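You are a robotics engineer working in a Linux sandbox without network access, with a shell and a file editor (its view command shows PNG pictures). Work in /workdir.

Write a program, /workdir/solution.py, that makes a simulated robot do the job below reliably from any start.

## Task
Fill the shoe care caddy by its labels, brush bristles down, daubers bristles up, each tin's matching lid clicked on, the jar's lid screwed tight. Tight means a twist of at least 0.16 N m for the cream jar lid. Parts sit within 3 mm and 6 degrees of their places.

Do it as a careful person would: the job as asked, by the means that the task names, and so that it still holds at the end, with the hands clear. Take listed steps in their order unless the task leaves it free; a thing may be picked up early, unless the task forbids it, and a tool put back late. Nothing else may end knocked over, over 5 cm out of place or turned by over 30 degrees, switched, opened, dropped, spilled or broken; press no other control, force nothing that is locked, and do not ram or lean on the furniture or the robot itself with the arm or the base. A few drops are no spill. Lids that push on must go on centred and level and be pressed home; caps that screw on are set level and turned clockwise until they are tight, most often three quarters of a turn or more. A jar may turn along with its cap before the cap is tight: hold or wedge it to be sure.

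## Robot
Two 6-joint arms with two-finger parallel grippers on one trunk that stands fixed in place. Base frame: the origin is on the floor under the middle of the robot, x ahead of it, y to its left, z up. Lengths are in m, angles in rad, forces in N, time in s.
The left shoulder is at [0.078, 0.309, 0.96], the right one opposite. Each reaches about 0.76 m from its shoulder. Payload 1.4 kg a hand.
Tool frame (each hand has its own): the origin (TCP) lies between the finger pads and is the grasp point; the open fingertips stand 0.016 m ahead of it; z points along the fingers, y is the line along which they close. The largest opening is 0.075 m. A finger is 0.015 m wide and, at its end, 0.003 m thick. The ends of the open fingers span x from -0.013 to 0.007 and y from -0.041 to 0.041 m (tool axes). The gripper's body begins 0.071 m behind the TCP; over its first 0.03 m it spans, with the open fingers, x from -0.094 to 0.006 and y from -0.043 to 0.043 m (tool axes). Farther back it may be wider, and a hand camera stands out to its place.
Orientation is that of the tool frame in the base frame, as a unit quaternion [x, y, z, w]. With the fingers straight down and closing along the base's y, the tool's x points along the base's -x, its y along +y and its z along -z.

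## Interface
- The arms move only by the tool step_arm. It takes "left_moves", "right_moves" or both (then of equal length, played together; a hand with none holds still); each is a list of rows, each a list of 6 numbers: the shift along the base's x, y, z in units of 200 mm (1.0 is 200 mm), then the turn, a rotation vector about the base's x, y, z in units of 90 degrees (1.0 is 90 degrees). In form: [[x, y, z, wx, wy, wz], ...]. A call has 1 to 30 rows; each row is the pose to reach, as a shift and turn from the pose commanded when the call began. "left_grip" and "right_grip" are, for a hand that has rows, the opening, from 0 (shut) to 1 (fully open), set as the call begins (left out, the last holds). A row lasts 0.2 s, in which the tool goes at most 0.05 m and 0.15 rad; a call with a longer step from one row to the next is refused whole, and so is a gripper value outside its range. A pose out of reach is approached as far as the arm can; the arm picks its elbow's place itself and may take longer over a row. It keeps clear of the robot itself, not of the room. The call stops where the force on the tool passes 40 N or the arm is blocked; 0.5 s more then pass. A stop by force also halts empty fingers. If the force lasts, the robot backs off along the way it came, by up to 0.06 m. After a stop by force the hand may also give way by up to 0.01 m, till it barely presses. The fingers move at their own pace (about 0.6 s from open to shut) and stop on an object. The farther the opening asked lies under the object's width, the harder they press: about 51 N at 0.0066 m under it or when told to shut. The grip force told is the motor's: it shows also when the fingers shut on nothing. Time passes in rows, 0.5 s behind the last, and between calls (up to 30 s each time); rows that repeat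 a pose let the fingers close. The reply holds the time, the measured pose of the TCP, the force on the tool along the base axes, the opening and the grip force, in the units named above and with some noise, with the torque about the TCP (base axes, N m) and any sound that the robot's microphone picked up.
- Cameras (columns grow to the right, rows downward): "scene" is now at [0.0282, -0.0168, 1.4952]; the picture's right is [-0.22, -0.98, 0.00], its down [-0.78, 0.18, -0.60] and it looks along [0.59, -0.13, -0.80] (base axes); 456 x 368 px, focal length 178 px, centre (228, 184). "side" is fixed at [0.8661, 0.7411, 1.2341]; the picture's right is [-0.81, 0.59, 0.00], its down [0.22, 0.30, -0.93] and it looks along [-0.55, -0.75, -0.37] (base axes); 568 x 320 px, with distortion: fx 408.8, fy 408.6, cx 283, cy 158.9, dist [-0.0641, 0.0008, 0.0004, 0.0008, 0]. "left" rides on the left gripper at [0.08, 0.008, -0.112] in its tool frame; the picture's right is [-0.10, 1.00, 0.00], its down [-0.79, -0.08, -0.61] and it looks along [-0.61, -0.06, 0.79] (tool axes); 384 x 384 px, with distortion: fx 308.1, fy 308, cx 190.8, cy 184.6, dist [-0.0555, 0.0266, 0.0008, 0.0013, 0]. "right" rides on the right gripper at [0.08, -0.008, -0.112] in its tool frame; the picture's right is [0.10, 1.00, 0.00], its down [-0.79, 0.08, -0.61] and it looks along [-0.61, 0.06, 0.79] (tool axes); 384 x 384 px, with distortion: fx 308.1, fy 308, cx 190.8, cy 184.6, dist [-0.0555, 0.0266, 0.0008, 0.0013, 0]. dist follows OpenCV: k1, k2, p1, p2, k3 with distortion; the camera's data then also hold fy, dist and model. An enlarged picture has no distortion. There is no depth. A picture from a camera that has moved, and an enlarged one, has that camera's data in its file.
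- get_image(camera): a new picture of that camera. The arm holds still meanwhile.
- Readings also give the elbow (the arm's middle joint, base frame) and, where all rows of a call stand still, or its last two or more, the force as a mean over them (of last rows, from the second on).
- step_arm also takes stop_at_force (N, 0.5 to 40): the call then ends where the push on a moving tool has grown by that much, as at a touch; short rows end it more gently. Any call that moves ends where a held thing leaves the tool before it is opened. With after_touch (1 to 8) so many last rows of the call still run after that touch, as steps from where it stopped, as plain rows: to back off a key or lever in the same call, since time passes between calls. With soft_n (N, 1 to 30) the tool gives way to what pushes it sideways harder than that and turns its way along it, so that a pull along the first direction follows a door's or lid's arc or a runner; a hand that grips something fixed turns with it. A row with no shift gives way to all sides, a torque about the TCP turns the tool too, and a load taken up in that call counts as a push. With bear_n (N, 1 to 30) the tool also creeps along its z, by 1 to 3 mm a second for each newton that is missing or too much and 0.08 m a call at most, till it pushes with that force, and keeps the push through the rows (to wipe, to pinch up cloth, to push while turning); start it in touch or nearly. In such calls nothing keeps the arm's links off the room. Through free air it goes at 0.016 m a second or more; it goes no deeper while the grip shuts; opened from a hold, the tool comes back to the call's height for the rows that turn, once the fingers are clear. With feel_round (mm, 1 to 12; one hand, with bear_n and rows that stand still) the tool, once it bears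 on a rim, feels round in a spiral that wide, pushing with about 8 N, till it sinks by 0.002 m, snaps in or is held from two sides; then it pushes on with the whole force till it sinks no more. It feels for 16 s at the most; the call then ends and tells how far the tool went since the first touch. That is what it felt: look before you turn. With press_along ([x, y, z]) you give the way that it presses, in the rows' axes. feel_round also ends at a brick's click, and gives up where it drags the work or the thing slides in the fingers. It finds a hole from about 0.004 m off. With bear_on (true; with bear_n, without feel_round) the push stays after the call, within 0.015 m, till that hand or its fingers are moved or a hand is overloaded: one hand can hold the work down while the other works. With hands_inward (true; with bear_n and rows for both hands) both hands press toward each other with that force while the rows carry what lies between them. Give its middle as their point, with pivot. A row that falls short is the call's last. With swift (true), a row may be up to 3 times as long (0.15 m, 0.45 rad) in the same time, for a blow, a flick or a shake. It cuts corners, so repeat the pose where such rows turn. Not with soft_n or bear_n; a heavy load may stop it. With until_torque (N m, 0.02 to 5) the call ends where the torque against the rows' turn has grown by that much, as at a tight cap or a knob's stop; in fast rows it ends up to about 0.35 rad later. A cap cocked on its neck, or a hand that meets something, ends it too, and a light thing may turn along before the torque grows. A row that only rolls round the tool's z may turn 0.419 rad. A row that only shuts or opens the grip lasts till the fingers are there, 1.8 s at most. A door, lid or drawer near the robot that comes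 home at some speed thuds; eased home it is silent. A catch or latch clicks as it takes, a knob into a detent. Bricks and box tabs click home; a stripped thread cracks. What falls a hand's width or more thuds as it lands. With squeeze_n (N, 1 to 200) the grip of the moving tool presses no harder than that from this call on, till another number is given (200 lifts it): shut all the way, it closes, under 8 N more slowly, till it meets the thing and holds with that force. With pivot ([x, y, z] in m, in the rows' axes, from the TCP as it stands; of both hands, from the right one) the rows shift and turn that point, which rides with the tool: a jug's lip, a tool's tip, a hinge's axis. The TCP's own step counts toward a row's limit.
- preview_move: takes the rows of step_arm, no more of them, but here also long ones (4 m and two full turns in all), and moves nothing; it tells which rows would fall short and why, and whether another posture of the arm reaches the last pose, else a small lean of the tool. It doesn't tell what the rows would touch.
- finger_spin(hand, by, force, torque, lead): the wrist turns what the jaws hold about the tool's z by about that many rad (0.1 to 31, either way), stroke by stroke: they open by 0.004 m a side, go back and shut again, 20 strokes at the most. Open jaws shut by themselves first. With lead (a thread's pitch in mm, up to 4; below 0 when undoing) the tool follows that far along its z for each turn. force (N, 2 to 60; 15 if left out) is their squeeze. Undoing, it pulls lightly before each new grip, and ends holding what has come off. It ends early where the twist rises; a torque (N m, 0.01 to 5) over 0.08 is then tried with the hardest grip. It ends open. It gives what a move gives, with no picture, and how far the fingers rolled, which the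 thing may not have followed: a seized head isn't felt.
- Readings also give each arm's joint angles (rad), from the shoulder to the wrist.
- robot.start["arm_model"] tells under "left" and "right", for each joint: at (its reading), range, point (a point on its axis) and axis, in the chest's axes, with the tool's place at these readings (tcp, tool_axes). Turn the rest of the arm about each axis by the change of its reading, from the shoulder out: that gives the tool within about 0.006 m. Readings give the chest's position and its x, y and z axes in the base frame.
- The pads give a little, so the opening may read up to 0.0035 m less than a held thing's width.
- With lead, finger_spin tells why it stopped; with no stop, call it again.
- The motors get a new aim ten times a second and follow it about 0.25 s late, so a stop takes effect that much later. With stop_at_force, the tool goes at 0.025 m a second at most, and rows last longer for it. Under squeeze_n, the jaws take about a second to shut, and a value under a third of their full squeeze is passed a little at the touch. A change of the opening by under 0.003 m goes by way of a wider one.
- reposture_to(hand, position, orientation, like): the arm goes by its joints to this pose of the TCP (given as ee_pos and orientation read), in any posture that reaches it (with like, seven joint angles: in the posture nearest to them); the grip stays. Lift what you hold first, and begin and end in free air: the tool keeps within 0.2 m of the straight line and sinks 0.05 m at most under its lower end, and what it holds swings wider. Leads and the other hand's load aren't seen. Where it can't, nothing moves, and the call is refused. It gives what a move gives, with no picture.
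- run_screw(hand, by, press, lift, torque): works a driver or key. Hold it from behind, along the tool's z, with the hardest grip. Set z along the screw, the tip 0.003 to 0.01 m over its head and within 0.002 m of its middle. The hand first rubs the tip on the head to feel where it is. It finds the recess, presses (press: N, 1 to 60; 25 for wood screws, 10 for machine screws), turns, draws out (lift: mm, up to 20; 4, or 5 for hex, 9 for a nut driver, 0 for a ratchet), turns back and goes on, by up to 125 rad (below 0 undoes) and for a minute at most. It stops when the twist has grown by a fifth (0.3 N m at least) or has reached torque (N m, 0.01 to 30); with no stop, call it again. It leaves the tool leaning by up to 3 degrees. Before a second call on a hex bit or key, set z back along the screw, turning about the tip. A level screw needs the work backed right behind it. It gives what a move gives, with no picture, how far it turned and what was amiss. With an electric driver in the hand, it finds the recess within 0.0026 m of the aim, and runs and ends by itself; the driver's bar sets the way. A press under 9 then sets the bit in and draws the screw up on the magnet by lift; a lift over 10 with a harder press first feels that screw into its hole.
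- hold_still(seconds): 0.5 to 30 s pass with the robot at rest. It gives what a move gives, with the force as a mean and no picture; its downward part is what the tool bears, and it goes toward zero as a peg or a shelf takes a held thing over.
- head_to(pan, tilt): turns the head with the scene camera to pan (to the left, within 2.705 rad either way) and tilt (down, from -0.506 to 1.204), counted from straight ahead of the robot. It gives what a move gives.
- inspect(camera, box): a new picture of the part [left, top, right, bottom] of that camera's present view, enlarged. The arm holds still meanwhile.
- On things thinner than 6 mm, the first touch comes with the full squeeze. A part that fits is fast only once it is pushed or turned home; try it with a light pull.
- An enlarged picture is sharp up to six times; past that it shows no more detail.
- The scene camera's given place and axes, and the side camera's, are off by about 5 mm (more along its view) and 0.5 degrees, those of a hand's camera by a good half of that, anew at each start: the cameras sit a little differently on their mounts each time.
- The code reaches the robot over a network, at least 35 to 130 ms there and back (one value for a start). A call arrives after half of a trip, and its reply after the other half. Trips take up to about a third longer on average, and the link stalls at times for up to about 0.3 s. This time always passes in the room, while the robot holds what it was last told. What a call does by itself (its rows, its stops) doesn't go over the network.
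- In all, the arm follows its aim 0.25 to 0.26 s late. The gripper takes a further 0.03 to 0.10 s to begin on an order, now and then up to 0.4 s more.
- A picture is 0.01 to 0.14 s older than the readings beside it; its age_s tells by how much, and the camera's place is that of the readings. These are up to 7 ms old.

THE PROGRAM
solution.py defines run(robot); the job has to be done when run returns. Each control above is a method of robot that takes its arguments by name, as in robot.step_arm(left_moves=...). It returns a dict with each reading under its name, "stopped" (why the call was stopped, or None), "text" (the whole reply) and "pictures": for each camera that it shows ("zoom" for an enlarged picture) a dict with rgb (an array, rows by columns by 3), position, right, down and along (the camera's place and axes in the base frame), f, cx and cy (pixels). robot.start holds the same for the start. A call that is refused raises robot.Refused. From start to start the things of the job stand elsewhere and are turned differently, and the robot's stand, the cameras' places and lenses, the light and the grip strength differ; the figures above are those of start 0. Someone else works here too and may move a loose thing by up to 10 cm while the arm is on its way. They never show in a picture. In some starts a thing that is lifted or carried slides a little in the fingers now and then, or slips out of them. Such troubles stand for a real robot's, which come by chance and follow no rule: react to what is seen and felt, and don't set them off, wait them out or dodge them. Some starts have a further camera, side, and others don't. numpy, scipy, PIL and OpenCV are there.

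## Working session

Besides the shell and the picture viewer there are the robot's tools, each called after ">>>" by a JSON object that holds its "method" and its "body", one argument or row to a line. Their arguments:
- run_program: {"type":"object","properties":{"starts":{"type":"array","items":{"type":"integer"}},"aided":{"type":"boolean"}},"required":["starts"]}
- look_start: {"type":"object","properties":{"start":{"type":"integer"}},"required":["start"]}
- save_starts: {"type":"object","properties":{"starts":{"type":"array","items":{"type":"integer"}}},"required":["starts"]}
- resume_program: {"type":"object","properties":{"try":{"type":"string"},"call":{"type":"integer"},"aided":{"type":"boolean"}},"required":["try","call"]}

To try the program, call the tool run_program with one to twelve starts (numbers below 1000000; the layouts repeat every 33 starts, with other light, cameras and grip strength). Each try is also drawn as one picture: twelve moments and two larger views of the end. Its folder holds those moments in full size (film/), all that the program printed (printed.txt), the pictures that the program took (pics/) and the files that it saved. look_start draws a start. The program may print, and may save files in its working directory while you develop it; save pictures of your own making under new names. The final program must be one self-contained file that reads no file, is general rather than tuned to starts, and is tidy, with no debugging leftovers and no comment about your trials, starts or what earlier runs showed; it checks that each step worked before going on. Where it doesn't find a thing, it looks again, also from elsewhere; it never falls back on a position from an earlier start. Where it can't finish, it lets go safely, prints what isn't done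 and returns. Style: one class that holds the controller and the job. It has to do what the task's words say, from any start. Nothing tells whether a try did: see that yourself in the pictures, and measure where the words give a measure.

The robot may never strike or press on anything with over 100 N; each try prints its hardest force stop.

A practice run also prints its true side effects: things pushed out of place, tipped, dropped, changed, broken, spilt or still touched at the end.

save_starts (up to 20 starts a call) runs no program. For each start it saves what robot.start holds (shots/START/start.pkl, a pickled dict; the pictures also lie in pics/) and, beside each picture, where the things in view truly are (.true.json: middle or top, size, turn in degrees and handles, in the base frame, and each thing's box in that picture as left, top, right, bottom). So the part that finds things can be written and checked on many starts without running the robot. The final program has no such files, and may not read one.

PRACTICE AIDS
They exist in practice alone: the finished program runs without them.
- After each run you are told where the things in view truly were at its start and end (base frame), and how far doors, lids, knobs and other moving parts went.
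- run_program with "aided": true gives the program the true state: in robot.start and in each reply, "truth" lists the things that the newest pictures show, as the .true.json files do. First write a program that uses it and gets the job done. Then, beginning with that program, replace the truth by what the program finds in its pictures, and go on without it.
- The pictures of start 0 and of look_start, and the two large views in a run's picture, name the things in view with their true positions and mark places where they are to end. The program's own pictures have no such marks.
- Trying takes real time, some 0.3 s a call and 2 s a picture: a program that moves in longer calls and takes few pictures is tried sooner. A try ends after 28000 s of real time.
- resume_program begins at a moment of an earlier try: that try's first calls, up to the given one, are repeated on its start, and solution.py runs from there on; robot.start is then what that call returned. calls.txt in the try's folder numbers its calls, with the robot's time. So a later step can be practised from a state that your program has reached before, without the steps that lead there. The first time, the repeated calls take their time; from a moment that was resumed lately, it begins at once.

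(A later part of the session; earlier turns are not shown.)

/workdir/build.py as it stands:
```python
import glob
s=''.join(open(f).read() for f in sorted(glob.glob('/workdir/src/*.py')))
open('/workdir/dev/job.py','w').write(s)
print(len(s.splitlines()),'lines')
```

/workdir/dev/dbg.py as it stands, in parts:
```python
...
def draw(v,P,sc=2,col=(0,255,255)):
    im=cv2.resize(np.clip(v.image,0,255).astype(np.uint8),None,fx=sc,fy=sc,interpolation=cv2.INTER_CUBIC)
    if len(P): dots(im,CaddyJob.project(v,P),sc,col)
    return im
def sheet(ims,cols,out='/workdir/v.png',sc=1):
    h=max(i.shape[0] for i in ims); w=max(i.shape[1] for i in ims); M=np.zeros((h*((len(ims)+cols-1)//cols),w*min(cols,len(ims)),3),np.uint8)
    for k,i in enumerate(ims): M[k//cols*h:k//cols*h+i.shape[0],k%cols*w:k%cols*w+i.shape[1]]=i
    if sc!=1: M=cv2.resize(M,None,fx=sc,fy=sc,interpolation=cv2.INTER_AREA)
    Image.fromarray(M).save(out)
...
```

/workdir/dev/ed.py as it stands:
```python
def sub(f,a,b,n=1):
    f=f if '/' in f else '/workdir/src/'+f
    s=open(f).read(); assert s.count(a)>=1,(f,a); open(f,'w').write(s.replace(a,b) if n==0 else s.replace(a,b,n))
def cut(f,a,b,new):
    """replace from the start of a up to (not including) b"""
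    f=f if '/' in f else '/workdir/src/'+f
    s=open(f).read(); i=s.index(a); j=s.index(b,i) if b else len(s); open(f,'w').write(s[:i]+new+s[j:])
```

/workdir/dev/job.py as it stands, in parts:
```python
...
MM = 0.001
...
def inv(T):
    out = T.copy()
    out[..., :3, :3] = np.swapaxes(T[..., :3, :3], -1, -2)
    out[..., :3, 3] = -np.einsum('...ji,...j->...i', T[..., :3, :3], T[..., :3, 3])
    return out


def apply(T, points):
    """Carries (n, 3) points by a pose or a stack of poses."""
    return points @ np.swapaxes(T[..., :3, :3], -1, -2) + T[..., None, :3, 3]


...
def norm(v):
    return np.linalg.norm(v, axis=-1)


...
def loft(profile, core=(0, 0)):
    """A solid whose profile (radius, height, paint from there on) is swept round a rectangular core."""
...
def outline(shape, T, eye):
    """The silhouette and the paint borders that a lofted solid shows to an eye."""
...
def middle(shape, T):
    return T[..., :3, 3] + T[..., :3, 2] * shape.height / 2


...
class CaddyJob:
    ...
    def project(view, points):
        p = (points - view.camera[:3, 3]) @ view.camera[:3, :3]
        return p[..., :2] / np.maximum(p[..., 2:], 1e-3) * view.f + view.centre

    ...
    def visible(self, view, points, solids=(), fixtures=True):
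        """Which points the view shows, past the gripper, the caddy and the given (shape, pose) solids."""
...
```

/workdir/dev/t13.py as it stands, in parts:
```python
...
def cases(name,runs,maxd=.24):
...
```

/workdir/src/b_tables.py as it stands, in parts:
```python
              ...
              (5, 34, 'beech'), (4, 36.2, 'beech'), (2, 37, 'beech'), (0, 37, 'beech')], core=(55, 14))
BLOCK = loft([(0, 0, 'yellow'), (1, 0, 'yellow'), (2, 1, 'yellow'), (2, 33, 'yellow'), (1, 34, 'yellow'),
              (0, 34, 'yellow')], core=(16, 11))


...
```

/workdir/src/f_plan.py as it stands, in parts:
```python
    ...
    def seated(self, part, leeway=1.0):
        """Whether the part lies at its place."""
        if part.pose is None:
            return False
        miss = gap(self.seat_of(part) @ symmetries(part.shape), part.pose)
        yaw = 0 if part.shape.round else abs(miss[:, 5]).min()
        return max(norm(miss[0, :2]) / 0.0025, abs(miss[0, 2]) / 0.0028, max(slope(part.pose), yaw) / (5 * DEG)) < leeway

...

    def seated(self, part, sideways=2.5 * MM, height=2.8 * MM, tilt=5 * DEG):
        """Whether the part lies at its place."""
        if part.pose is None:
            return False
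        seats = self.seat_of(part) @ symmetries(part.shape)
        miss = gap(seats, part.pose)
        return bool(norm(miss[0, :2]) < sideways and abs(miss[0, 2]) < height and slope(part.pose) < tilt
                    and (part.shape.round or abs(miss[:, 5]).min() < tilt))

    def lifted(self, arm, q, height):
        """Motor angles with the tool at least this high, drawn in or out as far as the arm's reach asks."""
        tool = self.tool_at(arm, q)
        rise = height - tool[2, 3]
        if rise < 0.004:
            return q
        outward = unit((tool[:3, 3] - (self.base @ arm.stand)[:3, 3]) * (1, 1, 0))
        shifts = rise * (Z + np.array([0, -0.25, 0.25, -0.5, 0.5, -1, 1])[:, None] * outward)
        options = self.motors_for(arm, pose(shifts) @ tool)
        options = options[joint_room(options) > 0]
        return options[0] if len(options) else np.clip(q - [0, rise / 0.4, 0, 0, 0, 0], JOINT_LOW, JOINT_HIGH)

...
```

```bash
cd /workdir; cat src/g_job.py; cat dev/debug.py
```

```text
    # ------------------------------------------------------------ handling

    def face(self, arm, spot, height, pitch=0, roll=0):
        """Brings the hand to some height, with its camera on the spot or as near to that as the arm reaches."""
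        stand = (self.base @ arm.stand)[:3, 3]
        heading = np.arctan2(spot[1] - stand[1], spot[0] - stand[0])
        turn = spin(Z, heading + roll * DEG) @ spin(Y, pitch * DEG) @ FINGERS_DOWN
        sight = turn[:3, :3] @ (Z - 0.4 * X)
        aims = np.linspace(spot, stand * (1, 1, 0), 30)
        options = self.motors_for(arm, pose(aims + sight * height / sight[2]) @ turn)
        options = options[joint_room(options) > 0.1]
        options = options[self.clearance(arm, options, FULL_OPENING) > 0.018]
        return len(options) > 0 and self.travel(arm, options[0], FULL_OPENING)

    def calibrate_arm(self, arm):
        """Shows the caddy to the hand camera from a few sides to learn the arm's errors and the camera's mount."""
        mounted = False
        for height, pitch, roll in ((0.17, 0, 0), (0.13, -10, 45), (0.13, 10, -45), (0.10, -25, 0)):
            if self.face(arm, np.array([-0.03, 0.05 * arm.side, 0]), height, pitch, roll):
                view = self.hand_view(arm)
                mounted = mounted or self.fit_mount(arm, [view]).support > 0.2
                self.calibrate(arm, view)

    def look(self, arm):
        """A picture through the hand camera that also refines the arm's calibration."""
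        if arm.held:
            arm.held.pose = self.tool_at(arm) @ arm.hold
        view = self.hand_view(arm)
        self.calibrate(arm, view)
        return view

    def withdraw(self, arm, part):
        self.glide(arm, self.straight(arm, self.backed(self.tool_at(arm), part.shape, part.pose), 0.008))

    def found_as_planned(self, move):
        """Looks at the part from close by; tells whether it lies as the move expects."""
        part = move.part
        fit = self.located(self.look(move.arm), part, move.start, 4, self.solids(part))
        if fit.merit < 1.0 - 0.2 * part.doubts:
            part.pose = None
            part.doubts += 1
            return False
        part.pose = fit.pose
        change = gap(move.start, fit.pose)
        return norm(change[:3]) < 0.015 and norm(change[3:]) < 14 * DEG

    def pick(self, move):
        """Grasps the part from just above it; tells whether the hand holds it."""
        arm, part = move.arm, move.part
        tool = part.pose @ move.lean @ move.grasp
        self.settle(arm, self.backed(tool, part.shape, part.pose) @ pose(NIP), (3, 8, 4, 4))
        self.glide(arm, self.straight(arm, raised(tool, 2 * MM)))
        if self.settle(arm, tool @ pose(NIP), (1.2, 1.2, 1.5, 1.5)) < 3:
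            self.grip(arm, 0, rows=6)
            if move.width - 0.013 < arm.opening < move.width + 0.004:
                hold = inv(self.tool_at(arm)) @ part.pose
                across = Y - hold[1, 2] * hold[:3, 2] if part.shape.round else hold[:3, :3] @ move.grasp[:3, 1]
                hold = pose(NIP, np.cross(across, Y)) @ pose(-NIP) @ hold
                arm.held, arm.hold = part, pose(-middle(part.shape, hold)[1] * Y) @ hold
                arm.taken = arm.hold
                return True
            self.grip(arm, move.opening)
        self.withdraw(arm, part)
        return False

    def holding(self, arm):
        """Tells whether the fingers still hold their part, and notes it as lost if they do not."""
        if arm.held:
            self.call('hold_still', seconds=0.6)
            if arm.opening < 2 * arm.held.shape.half.min() - 0.014:
                arm.held.pose, arm.held = None, None
        return arm.held is not None

    def look_at_hold(self, arm):
        """Measures how the part lies in the fingers: as it was taken, unless the picture shows that it slid."""
        part = arm.held
        view = self.look(arm)
        tool = view.hand.tool
        pitch = 0.25 if part.shape.height < 0.02 else 1.2
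        fit, slid = (self.fit_shape([view], part.shape, tool @ arm.taken, sigma, tool @ pose(NIP), self.solids(part))
                     for sigma in ((1.5, 1, 1.5, 0.4, pitch, 1), (6, 1, 6, 0.6, 7, 1.5)))
        if slid.support > fit.support + 0.08:
            fit, arm.taken = slid, inv(tool) @ slid.pose
        arm.hold, part.pose = inv(tool) @ fit.pose, fit.pose
        return fit

    def as_held(self, arm, goal):
        """The goal for the held part, turned about its axis as the part is now."""
        return turned_like(arm.held.shape, goal, self.tool_at(arm) @ arm.hold)

    def height_over(self, arm, goal):
        return (self.tool_at(arm) @ arm.hold)[2, 3] - goal[2, 3]

    def rise(self, arm, height):
        self.glide(arm, self.straight(arm, raised(self.tool_at(arm), height)), rest=1)

    def lower(self, arm, goal, beyond):
        """Lowers the held part to a little beyond the goal; tells how far above it the part has stopped."""
        tool = raised(self.as_held(arm, goal), -beyond) @ inv(arm.hold)
        self.glide(arm, self.straight(arm, tool, 0.005), free=False)
        return self.height_over(arm, goal)

    def enter(self, arm, mouth):
        """Lines the held part up by sight over the mouth of a hole and swings it in by the shoulder alone."""
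        swing = self.base[:3, :3] @ jacobian(arm.side, arm.q, arm.hold)[:3, 1]
        along = swing / swing[2]
        tolerance = (0.45, 2.8, 1.5, 20 if arm.held.shape.round else 0.025 / arm.held.shape.half[0])
        for _ in range(4):
            hover = pose(4.5 * MM * along) @ self.as_held(arm, mouth)
            self.settle(arm, hover, tolerance, arm.hold, along)
            if not self.holding(arm):
                return False
            self.look_at_hold(arm)
            if self.settle(arm, hover, tolerance, arm.hold, along, tries=0) < 1.6:
                break
        if self.settle(arm, hover, tolerance, arm.hold, along) > 5:
            return False
        stroke = np.eye(6)[1] * (self.height_over(arm, mouth) + 6 * MM) / -swing[2]
        self.glide(arm, arm.q + np.linspace(0, 1, 4)[1:, None] * stroke, free=False)
        return self.height_over(arm, mouth) < -1.5 * MM

    def put(self, arm, goals, costs, first, depth):
        """Sets the held part down at one of the goals, so deep in a hole; costs(grasps) rates them for a grasp."""
        goal = first
        for _ in range(5):
            rated = costs(Record(tools=inv(arm.hold)[None], widths=np.array([arm.opening])))[:, 0]
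            if not np.isfinite(rated).any():
                break
            if goal is None or rated[goal] > rated.min() + 1.5:
                goal = rated.argmin()
            above = self.motors_for(arm, raised(goals[goal], depth + 0.016) @ inv(arm.hold))
            arrived = self.travel(arm, above)
            if not self.holding(arm):
                break
            before = arm.hold
            self.look_at_hold(arm)
            if not arrived or norm(gap(before, arm.hold) / np.repeat([5 * MM, 5 * DEG], 3)) > 1:
                continue
            if not depth:
                self.settle(arm, raised(goals[goal], 0.006), (2, 3, 1.5, 3), arm.hold)
            if not depth or self.enter(arm, raised(goals[goal], depth)):
                short = self.lower(arm, goals[goal], 6 * MM)
                if self.holding(arm) and (short < 0.4 * depth or not depth):
                    return goals[goal]
            if not self.holding(arm):
                break
            self.rise(arm, depth + 0.012 - self.height_over(arm, goals[goal]))
        return None

    def put_down(self, arm, goals, tipping=0.0):
        """Sets the held part down for a new grasp, at the best of these poses."""
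        part = arm.held
        return self.put(arm, goals, lambda grasps: self.grasp_costs(arm, part, grasps, goals, 0.01, part.lift)
                        + np.reshape(tipping, (-1, 1)), None, 0.025 if part.kind == 'dauber' else 0.0)

    def release(self, arm):
        """Takes the load off the arm, opens the fingers as far as there is room and draws them clear of the part."""
        part = arm.held
        self.run_rows([(arm, [arm.q] * 2)])
        openings = arm.opening + np.array([0.015, 0.011, 0.007])
        room = self.clearance(arm, np.tile(arm.q, (3, 1)), openings, (part, part.on))
        part.pose, arm.held = self.tool_at(arm) @ arm.hold, None
        self.grip(arm, openings[np.argmax(room > 0)] if room.max() > 0 else openings[-1])
        self.withdraw(arm, part)

    def press(self, arm, seat, force, turns=(0,)):
        """Bears down on the held lid, centred and level, while it turns clockwise through these angles."""
        return self.bear(arm, raised(seat, self.height_over(arm, seat)) @ spin(Z, -np.array(turns)), force)

    def click_on(self, arm, seat):
        """Presses the held lid home; tells whether it has clicked."""
        for force in (10, 16, 22, 28):
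            self.press(arm, self.as_held(arm, seat), force)
            if 'snap' in self.sounds and force > 10:
                return True
        return False

    def regrip(self, arm, seat):
        """Lets go of the cap, turns the hand back to where a stroke begins, and grasps the cap again."""
        self.run_rows([(arm, [arm.q] * 2)])
        width, start = arm.opening, raised(seat, self.height_over(arm, seat))
        self.grip(arm, width + 0.022)
        self.glide(arm, self.motors_for(arm, start @ spin(Z, np.linspace(-STROKE, 0, 21)[1:]) @ inv(arm.hold)))
        self.settle(arm, start, (0.6, 0.8, 0.8, 4), arm.hold)
        self.grip(arm, 0, rows=6)
        return abs(arm.opening - width) < 0.003

    def screw_on(self, arm, seat):
        """Turns the held cap in strokes, pressing the jar fast in its pocket; tells whether the twist shows it tight."""
        force, twists = 8.0, []
        for stroke in range(7):
            if stroke and not self.regrip(arm, seat):
                return False
            for force in (14, 24) if stroke else ():
                self.press(arm, seat, force)
            for turns in np.linspace(0, STROKE, 31)[1:].reshape(-1, 3):
                if stroke:
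                    force = np.clip(force + 0.6 * (JAR_PRESS - arm.force[2]), 20, 1.5 * JAR_PRESS)
                self.press(arm, seat, force, turns)
                twists.append(arm.moment[2])
                if stroke and len(twists) > 2 and np.median(twists[-3:]) - arm.drag > TIGHT_TWIST:
                    return True
            if not stroke:
                arm.drag = min(arm.drag, np.median(twists))
        return False

    # ------------------------------------------------------------ the job

    def park(self):
        """Takes both hands aside; high over the table while it is not known where every part lies."""
        for arm in self.arms:
            if norm(arm.q - self.parked(arm)) > 0.15:
                if any(part.pose is None for part in self.parts):
                    self.follow(arm, self.lifted(arm, arm.q, 0.12))
                self.follow(arm, self.parked(arm))

    def next_move(self):
        """The next move: for the first part that is free to go and easy to move, else for the easiest."""
        moves = []
        for part in sorted(self.parts, key=lambda part: part.failures // 2):
            if part.done or part.pose is None or part.moves >= 10 or not (part.on is None or part.on.done):
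                continue
            body = apply(self.seat_of(part), part.shape.skin.points)
            if all(shape_distance(shape, T, body).min() > -2 * MM for shape, T in self.solids(part, part.on)):
                move = self.plan(part)
                if move and (move.cost < 4 or part.kind == 'block'):
                    return move
                moves += [move] if move else []
        return min(moves, key=lambda move: move.cost, default=None)

    def carry(self, move):
        """Takes the held part to the move's goal, and closes the tin or jar with it; tells whether that worked."""
        arm, part, goal = move.arm, move.part, move.goal
        self.sounds = ''
        if move.start is not goal:
            self.rise(arm, part.lift)
            if not move.home:
                return self.put_down(arm, goal[None]) is not None
            seats = self.seats(part)
            goal = self.put(arm, seats, lambda grasps: self.home_costs(arm, part, grasps),
                            norm(gap(seats, goal)).argmin(), part.depth)
            if goal is None:
                return False
        if part.on is None:
            return True
        closed = (self.click_on if part.kind == 'lid' else self.screw_on)(arm, goal)
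        self.release(arm)
        return closed

    def set_aside(self, arm, start):
        """Puts the held part down at a free place, or where it came from."""
        part = arm.held
        goals, tipping = self.drops(part, self.rest_stations(part, False)[:, None] @ symmetries(part.shape))
        if not len(goals) or self.put_down(arm, goals.reshape(-1, 4, 4), np.tile(tipping, len(goals))) is None:
            if self.holding(arm):
                self.put_down(arm, start[None])

    def perform(self, move):
        """Makes one move, checks by sight where it has left the part, and shuns the grasp if it has failed."""
        arm, part = move.arm, move.part
        part.moves += 1
        tool = move.start @ move.lean @ move.grasp
        worked = self.travel(arm, self.motors_for(arm, self.backed(tool, part.shape, move.start)), move.opening)
        if worked and not self.found_as_planned(move):
            return
        if worked and self.pick(move):
            start = part.pose
            worked = self.carry(move)
            if not worked and self.holding(arm):
                self.set_aside(arm, start)
            if self.holding(arm):
                self.release(arm)
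            if part.pose is not None:
                fit = self.located(self.look(arm), part, part.pose, 3, self.solids(part))
                part.pose = fit.pose if fit.merit > 0.6 else None
            part.done = worked and move.home and self.seated(part)
            worked = part.done if move.home else worked
        else:
            worked = False
        if part.done:
            part.pose = self.seat_of(part)
        if not worked:
            part.failures += 1
            part.penalty[move.index] += 0.7 * (norm(gap(part.grasps.tools, move.grasp)[:, 3:]) < 12 * DEG)

    def work(self):
        """Does the whole job and prints what is not done."""
        for arm in self.arms:
            self.glide(arm, np.linspace(arm.q, self.parked(arm), 16)[1:])
        if not self.find_caddy():
            print('Not done: the caddy was not found.')
            return
        self.survey()
        for arm in self.arms:
            self.calibrate_arm(arm)
        searches = 0
        while True:
            move = self.next_move()
            if move:
                self.perform(move)
            elif searches < 3 and any(part.pose is None for part in self.parts):
                searches += 1
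                self.search()
                continue
            else:
                break
            self.survey()
        self.park()
        left = [part.name for part in self.parts if not part.done]
        print(f'Not done: {", ".join(left)}.' if left else 'The caddy is filled and all lids are on.')


def run(robot):
    CaddyJob(robot).work()
"""Development wrapper: logs to files, keeps pictures with overlays, checkpoints for resume_program."""
from dbg import *
import os, traceback
def f6(g): return '[%s | %s]'%(' '.join('%.1f'%(v/MM) for v in g[:3]),' '.join('%.1f'%(v/DEG) for v in g[3:]))
def where(T): return '(%s t%.1f)'%(' '.join('%.1f'%(v/MM) for v in T[:3,3]),slope(T)/DEG)
class Debug(CaddyJob):
    def __init__(self,robot):
        super().__init__(robot); self.n=0; self.nv=0; self.fresh(robot)
    def fresh(self,robot):
        self.robot=robot; self.t0=time.time(); self.start_no=int(os.getcwd().split('start')[-1].split('_')[0]) if 'start' in os.getcwd() else getattr(self,'start_no',0)
        os.makedirs('views',exist_ok=True)
    def log(self,*a):
        with open('log.txt','a') as f: print('%4d %6.1f'%(self.n,self.reply.get('clock',0) or 0),*a,file=f)
    def save(self,name=None):
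        d={k:v for k,v in vars(self).items() if k!='robot'}; d['reply']={k:v for k,v in self.reply.items() if k!='pictures'}
        pickle.dump(d,open('state%d.pkl'%self.n,'wb')); self.log('CHECKPOINT',self.n,name or '')
    @classmethod
    def load(cls,robot,run,n):
        J=cls.__new__(cls); vars(J).update(pickle.load(open(glob.glob(f'/workdir/runs/{run}/state{n}.pkl')[0],'rb'))); J.fresh(robot)
        new=all_parts()
        for a in J.arms:
            if not hasattr(a,'sag'): a.sag=SAG.copy()
            if not hasattr(a,'kick'): a.kick=np.tile(KICK_THRESHOLD,(2,1)); a.lead=np.tile(FRICTION_LEAD,(2,1))
        for p,q in zip(J.parts,new):
            for k,v in vars(q).items():
                if k in ('shape','grasps','seat','depth') or not hasattr(p,k): setattr(p,k,v)
        return J
    def call(self,control,**kw):
        last=self.reply
        r=super().call(control,**kw); self.n+=1
        if 'clock' not in r: r['clock']=last.get('clock')
        odd=[k for k in r if not k.startswith(('left_','right_','chest','head')) and k not in ('clock','stopped','text','pictures','truth','taken') and 'joints allow' not in k and 'of its own' not in k]
        if r.get('stopped') or odd: self.log('  CALL',control,{k:v for k,v in kw.items() if 'moves' not in k},'STOP',r.get('stopped'),{k:r[k] for k in odd})
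        if r.get('truth'): self.truth={**getattr(self,'truth',{}),**{t['name']:t for t in (r['truth']['things'] if isinstance(r['truth'],dict) else r['truth'])}}
        return r
    def true_middle(self,p):
        t=getattr(self,'truth',{}).get(NAMES[p.name])
        return None if t is None else (np.array(t['centre'])-caddy_xy(self.start_no),t['tilt'],t['yaw'])
    def truth_gap(self,p):
        t=self.true_middle(p)
        return '' if t is None or p.pose is None else 'true %s t%s y%s est-true %s'%((t[0]/MM).round(),t[1],t[2],((middle(p.shape,p.pose)-t[0])/MM).round(1))
    def keep(self,view,tag=''):
        self.nv+=1; v=Record(**{**vars(view),'image':view.image.round().astype(np.uint8)})
        pickle.dump(dict(view=v,tag=tag,n=self.n,poses={p.name:p.pose for p in self.parts},truth=getattr(self,'truth',None),held=[a.held and a.held.name for a in self.arms]),open('views/%03d.pkl'%self.nv,'wb'))
        return self.nv
    def calibrate(self,arm,view):
        before=self.tool_at(arm); fit=super().calibrate(arm,view)
        self.log(' cal',arm.name,'v%d'%self.keep(view),'sup %.2f n %d'%(fit.support,fit.count),'jump',f6(gap(before,self.tool_at(arm))),'sd',f6(np.sqrt(np.diag(fit.covariance))))
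        return fit
    def settle(self,arm,goal,*a,**k):
        n=self.n; ok=super().settle(arm,goal,*a,**k)
        hold=a[1] if len(a)>1 else pose(NIP)
        if self.n>n or k.get('tries')==0: self.log(' settle %.1f'%ok,'in',self.n-n,'miss',f6(gap(goal,self.tool_at(arm)@hold)))
        return ok
    def follow(self,arm,goal,*a,**k):
        ok=super().follow(arm,goal,*a,**k)
        self.log(' follow',arm.name,ok,'dq',((arm.q-goal)/DEG).round(1)); return ok
    def located(self,view,part,T,sigma,others=()):
        fit=super().located(view,part,T,sigma,others)
        if view.hand: self.log(' located',part.name,'merit %.2f sup %.2f n %d'%(fit.merit,fit.support,fit.count),f6(gap(T,fit.pose)),where(fit.pose))
        return fit
    def look_at_hold(self,arm,*a,**k):
        h=arm.hold; fit=super().look_at_hold(arm,*a,**k)
        self.log(' hold',arm.held.name,'sup %.2f n %d'%(fit.support,fit.count),'change',f6(gap(h,arm.hold)),where(arm.held.pose),self.truth_gap(arm.held)); return fit
    def grip(self,arm,opening,*a,**k):
        super().grip(arm,opening,*a,**k); self.log(' grip %.1f -> %.1f'%(opening/MM,arm.opening/MM),self.reply[arm.name+'_grip_force'])
    def plan(self,part):
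        t=time.time(); m=super().plan(part); self.log('PLAN',part.name,descr(self,part,m),'%.1fs'%(time.time()-t)); return m
    def lower(self,arm,goal,*a,**k):
        h=super().lower(arm,goal,*a,**k); self.log(' lower stopped %.1f above'%(h/MM),where(self.tool_at(arm)@arm.hold),'F',arm.force,arm.moment); return h
    def photos(self,arm,p,tag):
        c=middle(p.shape,p.pose); stand=(self.base@arm.stand)[:3,3]; head=np.arctan2(c[1]-stand[1],c[0]-stand[0])
        for roll,pitch,d in ((0,-37,.14),(0,0,.12),(80,10,.12),(-80,10,.12),(0,25,.12),(-70,-15,.13)):
            R=spin(Z,head+roll*DEG)@spin(Y,pitch*DEG)@FINGERS_DOWN
            cam=R@arm.mount; sight=unit(cam[:3,2]-.22*cam[:3,1])
            for dd in (d+.06,d+.09,d+.12):
                tool=pose(c-sight*dd-cam[:3,3])@R; q=self.motors_for(arm,tool)
                if joint_room(q)>.03 and self.clearance(arm,q[None],FULL_OPENING)[0]>.012: break
            else: continue
            if not self.travel(arm,q,FULL_OPENING): continue
            self.call('hold_still',seconds=1.0)
            v=self.look(arm); z=self.hand_view(arm,apply(pose(c),np.array([[a,b,e] for a in(-1,1) for b in(-1,1) for e in(-1,1)])*max(p.shape.half.max(),p.shape.height/2)*.9))
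            z.camera=v.camera; self.log('photo',tag,self.keep(z,'photo '+tag))
    def kick(self,arm,step):
        q=arm.q; ok=super().kick(arm,step)
        with open('kicks.txt','a') as f: print(self.n,arm.name[0],' '.join('J%d %.2f/%.2f'%(j+1,step[j]/DEG,(arm.q-q)[j]/DEG) for j in range(6) if step[j] or abs(arm.q-q)[j]>.08*DEG),'sag',arm.sag[1:4]/DEG,file=f)
        return ok
    def enter(self,arm,mouth):
        ok=super().enter(arm,mouth); self.log(' enter',ok,f6(gap(mouth,self.tool_at(arm)@arm.hold)),'F',arm.force); return ok
    def overview(self):
        v=super().overview(); self.lastover=self.keep(v,'overview'); return v
    def find_parts(self,view,wanted):
        t=time.time(); old={p.name:p.pose for p in wanted}; found=[]; sg=self.sightings
        def rec(*a): r=sg(*a); found.extend(r); return r
        self.sightings=rec; super().find_parts(view,wanted); del self.sightings
        for p in wanted:
            m=[f.merit for f in found if f.pose is p.pose]; tm=self.true_middle(p)
            e=None if p.pose is None or tm is None else (middle(p.shape,p.pose)-tm[0])/MM
            bad=p.pose is None or (e is not None and (norm(e)>3.5 or abs(slope(p.pose)/DEG-tm[1])>6))
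            self.log(' FOUND!' if bad else ' found','v%d'%self.nv,p.name,'none (%.2f)'%max([f.merit for f in found if f.part is p]+[0]) if p.pose is None else 'm %.2f %s'%(m[0],where(p.pose)),self.truth_gap(p))
    def perform(self,move):
        p=move.part; self.save('MOVE %s %s'%(p.name,descr(self,p,move))); f=p.failures; n=self.n
        super().perform(move)
        self.log('RESULT',p.name,descr(self,p,move),'DONE' if p.done else 'FAILED' if p.failures>f else 'lost' if p.pose is None else 'moved','calls',self.n-n,'' if p.pose is None else where(p.pose),self.truth_gap(p))
    def pick(self,move):
        ok=super().pick(move); self.log(' pick',ok); return ok
    def holding(self,arm):
        p=arm.held; ok=super().holding(arm)
        if p and not ok: self.log(' DROPPED',p.name,where(self.tool_at(arm)))
        return ok
    def press(self,arm,seat,force,turns=(0,)):
        ok=super().press(arm,seat,force,turns)
        self.log(' press ask %.0f a%.0f'%(force,turns[-1]/DEG),'F',arm.force,'Mz',arm.moment[2],f6(gap(seat@spin(Z,-turns[-1]),self.tool_at(arm)@arm.hold))); return ok
    def screw_on(self,arm,seat):
        def rel():
            self.call('inspect',camera='scene',box=[0,0,456,368]); T=getattr(self,'truth',None)
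            return T and T['shoe cream jar']['yaw']-T['cream jar lid']['yaw']
        a=rel(); ok=super().screw_on(arm,seat); b=rel()
        self.log('SCREW',ok,'drag',arm.drag,'rel',a is not None and (b-a-200)%360+200); return ok
    def go(self):
        try: self.work()
        except Exception: self.log('CRASH',traceback.format_exc()); print('CRASH')
        self.log('END real %.0f s'%(time.time()-self.t0),'cpu %.0f'%time.process_time(),'undone',[p.name for p in self.parts if not p.done])
```

```bash
cd /workdir; cat dev/t13.py dev/t14.py dev/t5.py dev/dbg.py rs.sh lg.sh dev/t10.py dev/show.py dev/ed.py; ls runs | tail -20; ls dev/over; du -sh runs; df -h . | tail -1
```

```text
"""depth bias of free fits along the ray, per part, over saved hand views"""
from dbg import *
def cases(name,runs,maxd=.24):
    J=job(0); p={q.name:q for q in J.parts}[name]; out=[]
    for run in runs:
      for r in sorted(glob.glob('/workdir/runs/'+run+'*')):
        s=int(r.split('start')[-1].split('_')[0]); cal={}
        for l in open(r+'/log.txt'):
            if ' cal ' in l: w=l.split(); cal[int(w[4][1:])]=int(w[8])
        for f in sorted(glob.glob(r+'/views/*.pkl')):
            k=int(f[-7:-4])
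            if cal.get(k,0)<70: continue
            d=pickle.load(open(f,'rb')); v=d['view']; T=d['poses'][name]; t=(d['truth'] or {}).get(NAMES[name])
            if v.hand is None or T is None or t is None: continue
            c=np.array(t['centre'])-caddy_xy(s)
            if norm(c-middle(p.shape,T))>.006 or norm(c-v.camera[:3,3])>maxd or not J.framed(v,J.project(v,c),40): continue
            if any(h and h!=name for h in d['held']): continue
            T=pose(c-middle(p.shape,T))@T; v.image=v.image.astype(np.float32)
            others=[(q.shape,d['poses'][q.name]) for q in J.parts if q is not p and d['poses'][q.name] is not None]
            if J.visible(v,outline(p.shape,T,v.camera[:3,3]).points,others).mean()<.55: continue
            out.append((f'{s}:{k}',v,T,others,name in d['held']))
    return J,p,out
def errors(J,shape,C):
    R=[]
    for tag,v,T,others,held in C:
        f=J.fit_shape([v],shape,T,(4,4,4,.7,.7,1),others=others); e=middle(shape,f.pose)-middle(shape,T); ray=unit(middle(shape,T)-v.camera[:3,3])
        R.append((e@ray/MM,e@v.camera[:3,1]/MM,f.support,held))
    return np.array(R)
if __name__=='__main__':
    for name in sys.argv[2:]:
        J,p,C=cases(name,sys.argv[1].split(','))
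        if not C: continue
        R=errors(J,p.shape,C); o=name
        for h in (0,1):
            r=R[R[:,3]==h]
            if len(r): o+=' | %s n %d depth %.1f+-%.1f sup %.2f'%(('free','held')[h],len(r),np.median(r[:,0]),r[:,0].std(),r[:,2].mean())
        print(o)
from t13 import *
from scipy.optimize import minimize
def rounded(z0,z1,r,paint,r0=None):
    r0=r if r0 is None else r0; A=np.array([0,30,60,90])*DEG
    return [(r-r0+max(r0*np.sin(a),.01),z0+r0-r0*np.cos(a),paint) for a in A]+[(max(r*np.cos(a),.01),z1-r+r*np.sin(a),paint) for a in A]
def block(x): return loft([(0,0,'yellow')]+rounded(0,34,x[2],'yellow')+[(0,34,'yellow')],core=(x[0]-x[2],x[1]-x[2]))
def brush(x): return loft([(0,0,'black'),(x[2]-x[4],0,'black'),(x[2]-x[4],x[3],'beech')]+rounded(x[3],37,x[2],'beech',min(x[4]-.1,x[2]))+[(0,37,'beech')],core=(x[0]-x[2],x[1]-x[2]))
name,make,x0={'block':('suede block',block,[18,13,2]),'brush':('brush',brush,[60,19,5,21,4])}[sys.argv[1]]
J,p,C=cases(name,sys.argv[2].split(',')); C=C[::max(1,len(C)//24)]
def cost(x,show=False):
    J.random=np.random.default_rng(0); sh=make(x); E=[]
    for tag,v,T,others,held in C:
        f=J.fit_shape([v],sh,T,(2,2,2,.7,.7,1),others=others); E.append([*(middle(sh,f.pose)-middle(sh,T))/MM,f.support])
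    E=np.array(E); c=np.log1p(norm(E[:,:3])**2).mean()-10*E[:,3].mean()
    if show: print(np.round(x,2),'cost %.3f'%c,'rms',np.sqrt((E[:,:3]**2).mean(0)),'sup %.3f'%E[:,3].mean(),len(C),flush=True)
    return c
cost(x0,1); x0=np.array(x0,float)
r=minimize(cost,x0,method='Nelder-Mead',options=dict(initial_simplex=x0+np.vstack([0*x0,-np.eye(len(x0))*.5]),maxfev=90)); cost(r.x,1)
from dbg import *
import os
os.chdir('/workdir/dev')
S=[int(a) for a in sys.argv[1:]] or sorted(int(f.split('/')[-1][:-4]) for f in glob.glob('over/*.pkl'))
def one(s):
    v=pickle.load(open(f'over/{s}.pkl','rb')); v.image=v.image.astype(np.float32); J=job(s); T=things(s); t0=time.time(); found=[]; sg=J.sightings
    def rec(*a): r=sg(*a); found.extend(r); return r
    J.sightings=rec; J.find_parts(v,J.parts); line=''; errs=[]; low=[]; false=[]
    for p in J.parts:
        t=T[NAMES[p.name]]; c=np.array(t['centre'])-caddy_xy(s)
        F=[f for f in found if f.part is p]
        bad=[f.merit for f in F if norm(middle(p.shape,f.pose)-c)>.02]
        if p.pose is None: line+=f' MISSING {p.name}({max([f.merit for f in F]+[0]):.2f})'; continue
        m=[f.merit for f in F if f.pose is p.pose]; m=m[0] if m else -1
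        e=(middle(p.shape,p.pose)-c)*1000; dt=slope(p.pose)/DEG-t['tilt']; errs.append([*e,dt])
        low.append((round(m,2),s,p.name)); false.append((round(max(bad+[0]),2),round(m,2),s,p.name))
        if norm(e)>4 or abs(dt)>7: line+=f' {p.name} e={e.round()} dt={dt:.0f} m={m:.2f};'
    if line or len(S)<5: print(s,'%.1fs'%(time.time()-t0),np.median(np.abs(errs),0),line,flush=True)
    return low,false,overlay(J,v,1.3) if len(S)<5 else None
import multiprocessing as mp
with mp.Pool(2) as P: R=P.map(one,S)
f=lambda L:[' '.join(map(str,x)) for x in L]
print('lowest',f(sorted(sum([r[0] for r in R],[]))[:10])); print('false',f(sorted(sum([r[1] for r in R],[]))[::-1][:10]))
if len(S)<5: sheet([r[2] for r in R],1)
import sys; sys.path.insert(0,'/workdir/dev')
from job import *
import pickle, glob, json, time
from PIL import Image
np.set_printoptions(precision=2,suppress=True,linewidth=170)
def blank():
    J=CaddyJob.__new__(CaddyJob); J.random=np.random.default_rng(0); return J
def campose(p): return frame(p['position'],p['right'],p['down'],p['along'])
def dots(im,uv,sc,col=(0,255,255),r=1.0):
    for u in (uv+.5)*sc-.5:
        if abs(u).max()<5000: cv2.circle(im,(int(u[0]*16),int(u[1]*16)),int(16*r),col,-1,cv2.LINE_AA,4)
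def draw(v,P,sc=2,col=(0,255,255)):
    im=cv2.resize(np.clip(v.image,0,255).astype(np.uint8),None,fx=sc,fy=sc,interpolation=cv2.INTER_CUBIC)
    if len(P): dots(im,CaddyJob.project(v,P),sc,col)
    return im
def sheet(ims,cols,out='/workdir/v.png',sc=1):
    h=max(i.shape[0] for i in ims); w=max(i.shape[1] for i in ims); M=np.zeros((h*((len(ims)+cols-1)//cols),w*min(cols,len(ims)),3),np.uint8)
    for k,i in enumerate(ims): M[k//cols*h:k//cols*h+i.shape[0],k%cols*w:k%cols*w+i.shape[1]]=i
    if sc!=1: M=cv2.resize(M,None,fx=sc,fy=sc,interpolation=cv2.INTER_AREA)
    Image.fromarray(M).save(out)
def mount0(g):
    al=np.array([-.609,-.0597*g,.791]); ri=np.array([-.0975*g,.9952,0]); return frame([.0802,.008*g,-.1116],ri,np.cross(al,ri),al)
def things(s):
    T={}
    for f in glob.glob(f'/workdir/shots/{s%33}/pics/*.true.json'):
        for t in json.load(open(f))['things']: T[t['name']]=t
    return T
NAMES={'black tin':'black wax tin','brown tin':'brown wax tin','red tin':'red wax tin','black lid':'black wax lid','brown lid':'brown wax lid','red lid':'red wax lid','cream jar':'shoe cream jar','jar lid':'cream jar lid','brush':'horsehair brush','suede block':'suede block','black dauber':'black dauber','white dauber':'white dauber'}
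CAD={0:(535,-200),10:(385,-50),16:(485,-100),19:(385,-50),28:(385,-50)}
def caddy_xy(s):
    s%=33
    return np.array([*CAD[s],761])/1000 if s in CAD else np.array([*things(s)['shoe care caddy']['centre'][:2],.761])
def job(s=0):
    return CaddyJob(Record(start=pickle.load(open(f'/workdir/shots/{s%33}/start.pkl','rb'))))
def overlay(J,v,sc=1.5,parts=None):
    P=[np.zeros((0,3))]
    for p in parts or J.parts:
        if p.pose is not None:
            E=outline(p.shape,p.pose,v.camera[:3,3]); P.append(E.points[J.visible(v,E.points,[(p.shape,p.pose)])])
    return draw(v,np.vstack(P),sc)
def seed_truth(J,s,T=None,parts=None):
    T=T or things(s)
    for p in parts or J.parts:
        t=T[NAMES[p.name]]; c=np.array(t['centre'])-caddy_xy(s); sh=p.shape
        if t['tilt']>60:
            R=spin(X,-np.pi/2) if p.kind=='jar' else spin(Z,(t['yaw']+90)*DEG)@spin(Y,np.pi/2)@spin(Z,np.pi/2)
            p.pose=pose(c)@R@pose(-sh.height/2*Z); continue
        P=pose(c,t['yaw']*DEG*Z)@pose(-sh.height/2*Z)
        if t['tilt']>3:
            over=np.maximum(BOARD[0:4:2]-c[:2],c[:2]-BOARD[1:4:2]); k=over.argmax(); way=np.sign(c[k])*(X,Y)[k]
            if over.min()>-.008: way=unit(np.sign(c)*[1,1,0])
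            P=pose(c,np.cross(Z,way)*t['tilt']*DEG)@pose(-c)@P
        p.pose=P
def descr(J,p,m):
    if m is None: return 'NONE'
    g=m.grasp; pitch=np.degrees(np.arctan2(-g[2,0],-g[2,2]))
    return f"{m.arm.name[0]}{'H' if m.home else 'r'}{m.cost:.1f}@{pitch:.0f}"+(f"L{norm(gap(np.eye(4),m.lean)[3:])/DEG:.0f}" if norm(gap(np.eye(4),m.lean)[3:])>.01 else '')+(f"l{slope(m.goal)/DEG:.0f}" if m.home and slope(m.goal)>.01 else '')+('' if m.home else f"({m.goal[0,3]*1000:.0f},{m.goal[1,3]*1000:.0f},t{slope(m.goal)/DEG:.0f})")
#!/bin/bash
for n in "$@"; do d=$(ls -d runs/${n}_*); echo "== $d"; grep -E -e 'RESULT.*(FAILED|lost)' -e 'FOUND!' -e DROPPED -e CRASH -e Error -e SCREW -e 'END real' -e 'STOP [^N]' -e 'heard' -e 'out of reach' $d/log.txt | grep -v "'snap'" | cut -c1-190; done
#!/bin/bash
grep -v -e follow -e ' cal ' runs/$1*/log.txt | sed 's/ sd \[.*//' | cut -c1-175
from dbg import *
run=glob.glob('/workdir/runs/'+sys.argv[1]+'*')[0]; name=sys.argv[2]; J=job(0); p={q.name:q for q in J.parts}[name]; ims=[]
for k in map(int,sys.argv[3:]):
    d=pickle.load(open(f'{run}/views/{k:03d}.pkl','rb')); v=d['view']; v.image=v.image.astype(np.float32); T=d['poses'][name]
    E=outline(p.shape,T,v.camera[:3,3]); P=E.points[J.visible(v,E.points,[(p.shape,T)])]; u=J.project(v,middle(p.shape,T))*3
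    x0,y0=np.clip(u-250,0,1152-500).astype(int)
    ims+=[draw(v,[],3)[y0:y0+500,x0:x0+500],draw(v,P,3)[y0:y0+500,x0:x0+500]]
sheet(ims,2)
"""show.py run v1 v2 ... : hand/scene views with the model drawn as it was known at the NEXT saved view (or same with -s)"""
from dbg import *
a=sys.argv[1:]; run=glob.glob('/workdir/runs/'+a[0]+'*')[0]; raw='-r' in a; same='-s' in a
sc=float(([x[2:] for x in a if x.startswith('-x')]+['1.3'])[0]); J=job(0); ims=[]
for k in [int(x) for x in a[1:] if x[0]!='-']:
    d=pickle.load(open(f'{run}/views/{k:03d}.pkl','rb')); v=d['view']; v.image=v.image.astype(np.float32)
    for p in J.parts: p.pose=d['poses'][p.name]
    if raw: im=draw(v,[],sc)
    else:
        im=overlay(J,v,sc); P=LANDMARKS.points[J.visible(v,LANDMARKS.points,J.solids())]; dots(im,J.project(v,P),sc,(255,0,255),.8)
    cv2.putText(im,f"{k} {d['tag']}",(3,14),0,.5,(255,255,0),1); ims.append(im)
sheet(ims,3 if ims[0].shape[1]<700 else 1)
def sub(f,a,b,n=1):
    f=f if '/' in f else '/workdir/src/'+f
    s=open(f).read(); assert s.count(a)>=1,(f,a); open(f,'w').write(s.replace(a,b) if n==0 else s.replace(a,b,n))
def cut(f,a,b,new):
    """replace from the start of a up to (not including) b"""
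    f=f if '/' in f else '/workdir/src/'+f
    s=open(f).read(); i=s.index(a); j=s.index(b,i) if b else len(s); open(f,'w').write(s[:i]+new+s[j:])
015_start3
016_start3
017_start3
018_start3
019_start3
020_start3
021_start3
022_start3
023_start0
024_start3
025_start3
026_start3
027_start3
028_start3
029_start3
030_start3
031_start3
032_start3
033_start37
033_start39
0.pkl
13.pkl
18.pkl
19.pkl
2.pkl
21.pkl
22.pkl
3.pkl
33.pkl
34.pkl
4.pkl
5.pkl
7.pkl
8.pkl
523M	runs
/dev/vda        252G  2.1G   80G   3% /
```

```bash
cd /workdir; export PYTHONPATH=dev; python - <<'E'
from ed import *
cut('f_plan.py','    def seated(self, part, sideways','    def lifted','')
sub('b_tables.py','''BLOCK = loft([(0, 0, 'yellow'), (1, 0, 'yellow'), (2, 1, 'yellow'), (2, 33, 'yellow'), (1, 34, 'yellow'),
              (0, 34, 'yellow')], core=(16, 11))
''','''BLOCK = loft([(r, z, 'yellow') for r, z in ((0, 0), (0.01, 0), (1, 0.27), (1.73, 1), (2, 2), (2, 32), (1.73, 33),
                                            (1, 33.73), (0.01, 34), (0, 34))], core=(15.9, 10.8))''')
E
python build.py; grep -n "brush" runs/033_start37/log.txt | cut -c1-170 | head -20;  grep -n "brush" runs/033_start39/log.txt | cut -c1-170 | head -20
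cd dev; cat > t15.py <<'E'
from t13 import *
J,p,C=cases(sys.argv[1],sys.argv[2].split(','),.3)
for k,(tag,v,T,o,h) in enumerate(C):
    e=apply(inv(T),v.camera[None,:3,3])[0]; print(k,tag,h,(e/MM).round(), 'elev %.0f'%np.degrees(np.arctan2(e[2]-.02,norm(e[:2]))))
E
python t15.py brush 033 | awk '$NF<55' | head -30
```

```text
1725 lines
2:   8    9.7  found v1 brush m 1.28 (12.3 -382.1 -0.4 t1.9) true [  12. -382.   18.] t0 y57.0 est-true [ 0.5 -0.7  0.1]
64:  81  160.8 PLAN brush rH0.7@30 0.5s
65:  81  160.8 CHECKPOINT 81 MOVE brush rH0.7@30
68:  84  170.2  located brush merit 1.48 sup 0.74 n 106 [0.1 1.2 -0.3 | -2.0 -0.4 -0.3] (12.4 -380.8 -0.7 t0.4)
75:  97  191.8  hold brush sup 0.57 n 110 change [-0.7 0.0 -0.6 | 0.2 -0.4 -0.1] (62.8 81.4 44.6 t0.2) true [63. 79. 63.] t0 y90.0 est-true [-0.3  2.4  0.1]
78: 109  204.4  hold brush sup 0.58 n 100 change [-0.0 0.1 0.3 | -0.1 0.0 0.0] (65.3 83.7 31.4 t0.2) true [66. 81. 50.] t0 y90.0 est-true [-0.7  2.6 -0.1]
85: 125  225.3  located brush merit 1.38 sup 0.70 n 100 [0.1 -0.7 -0.1 | -0.4 -0.1 0.0] (64.3 82.1 9.5 t0.1)
86: 125  225.3 RESULT brush rH0.7@30 DONE calls 44 (63.8 82.4 10.2 t0.0) true [64. 81. 28.] t0 y90.0 est-true [-0.2  1.4  0.7]
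2:   8    9.6  FOUND! v1 brush m 1.30 (-13.7 -392.5 -12.7 t2.5) true [ -22. -382.   18.] t0 y-5.0 est-true [  8.2  -9.7 -12.2]
137: 194  297.0 PLAN brush rH0.8@40 0.2s
138: 194  297.0 CHECKPOINT 194 MOVE brush rH0.8@40
141: 196  303.1  located brush merit 1.35 sup 0.71 n 102 [-6.3 11.1 9.2 | 2.9 0.5 -0.3] (-20.0 -381.4 -3.4 t0.6)
142: 196  303.1 RESULT brush rH0.8@40 moved calls 2 (-20.0 -381.4 -3.4 t0.6) true [ -22. -382.   18.] t0 y-5.0 est-true [ 2.1  0.5 -2.9]
144: 200  308.0 PLAN brush rH0.7@40 0.2s
145: 200  308.0 CHECKPOINT 200 MOVE brush rH0.7@40
148: 202  313.7  located brush merit 1.63 sup 0.71 n 90 [0.2 -1.4 2.3 | -1.1 0.1 0.2] (-19.7 -382.8 -1.1 t0.8)
154: 211  330.6  hold brush sup 0.54 n 100 change [2.6 0.0 4.0 | 0.4 -0.6 -0.2] (63.4 81.5 36.8 t0.5) true [63. 79. 56.] t0 y90.0 est-true [ 0.2  2.5 -0.7]
157: 223  341.8  hold brush sup 0.55 n 101 change [-0.3 0.2 0.5 | -0.3 -0.2 0.2] (64.4 83.0 31.2 t0.9) true [64. 80. 50.] t1 y90.0 est-true [ 0.2  2.9 -0.3]
164: 241  362.9  located brush merit 1.45 sup 0.70 n 83 [0.4 -1.1 0.0 | -0.3 -0.1 0.0] (64.3 82.5 9.7 t0.2)
165: 241  362.9 RESULT brush rH0.7@40 DONE calls 41 (63.8 82.4 10.2 t0.0) true [64. 81. 28.] t0 y90.0 est-true [-0.2  1.4  0.7]Traceback (most recent call last):
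  File "/workdir/dev/t15.py", line 1, in <module>
    from t13 import *
  File "/workdir/dev/t13.py", line 2, in <module>
    from dbg import *
  File "/workdir/dev/dbg.py", line 2, in <module>
    from job import *
  File "/workdir/dev/job.py", line 8, in <module>
    import cv2
ModuleNotFoundError: No module named 'cv2'
```

```bash
cd /workdir; echo $PYTHONPATH; cd dev; python t15.py brush 033 | head -40
```

```text
0 37:17 False [-145.  -13.  135.] elev 38
1 37:18 True [-133.   -9.   95.] elev 30
2 37:19 True [-132.   -9.   96.] elev 30
3 37:20 False [-144.   -8.  133.] elev 38
4 39:37 True [-139.   -6.   78.] elev 23
5 39:38 True [-138.   -7.   80.] elev 23
6 39:39 False [-151.   -7.  119.] elev 33
```

```bash
cd /workdir; cp dev/ed.py ed.py; cd dev; cat > t16.py <<'E'
from t13 import *
J,p,C=cases(sys.argv[1],sys.argv[2].split(','),.3); ims=[]
for k in map(int,sys.argv[3:]):
    tag,v,T,o,h=C[k]; E=outline(p.shape,T,v.camera[:3,3]); P=E.points[J.visible(v,E.points,[(p.shape,T)])]
    u=J.project(v,middle(p.shape,T))*4; x0,y0=np.clip(u-(600,200),0,(1536-1200,1536-400)).astype(int)
    ims+=[draw(v,[],4)[y0:y0+400,x0:x0+1200],draw(v,P,4)[y0:y0+400,x0:x0+1200]]
sheet(ims,1)
E
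python t16.py brush 033 0 5
```

```text
(no output)
```

View /workdir/v.png

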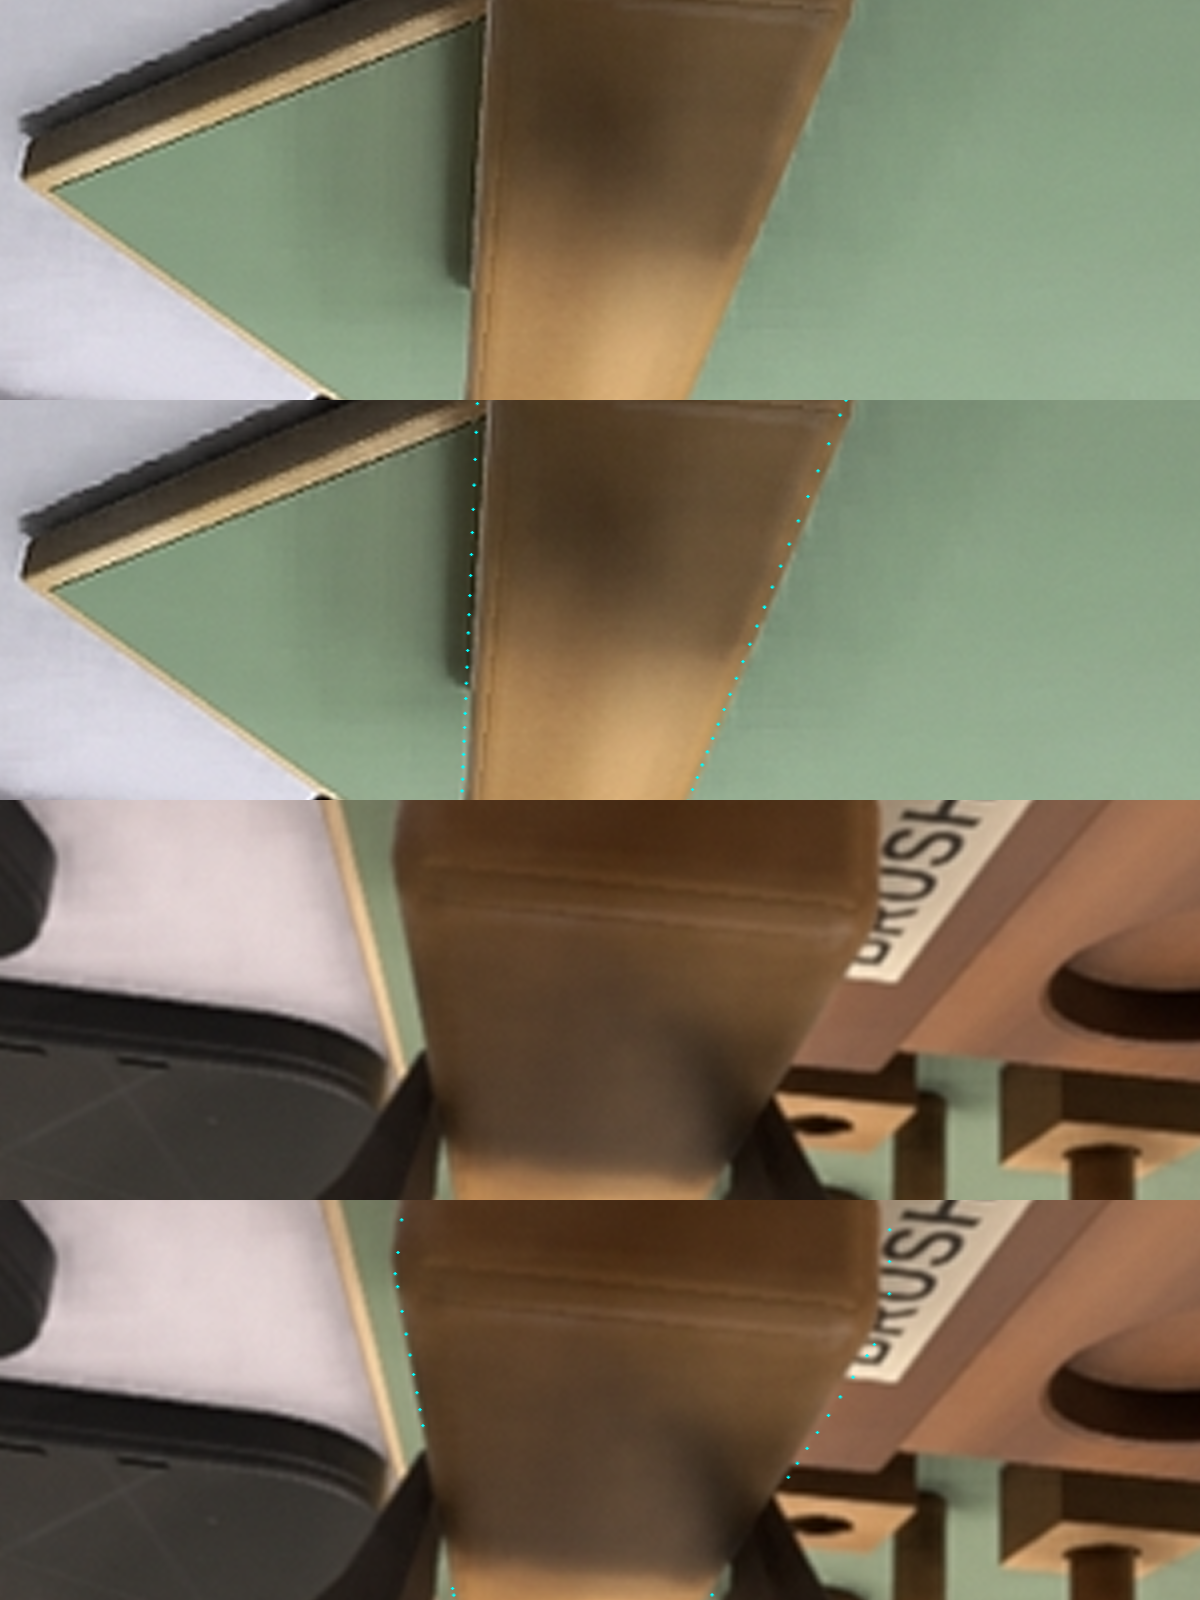

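```bash
cd /workdir/dev; cat > t16.py <<'E'
from t13 import *
J,p,C=cases(sys.argv[1],sys.argv[2].split(','),.3); ims=[]
for k in map(int,sys.argv[3:]):
    tag,v,T,o,h=C[k]; E=outline(p.shape,T,v.camera[:3,3]); P=E.points[J.visible(v,E.points,[(p.shape,T)])]
    u=J.project(v,middle(p.shape,T))*2.5; x0,y0=np.clip(u-(250,400),0,(960-500,960-750)).astype(int)
    v.image=255*(v.image/255)**.7
    ims+=[draw(v,P,2.5)[y0:y0+750,x0:x0+500]]
sheet(ims,3)
E
python t16.py brush 033 0 2 5
```

```text
(no output)
```

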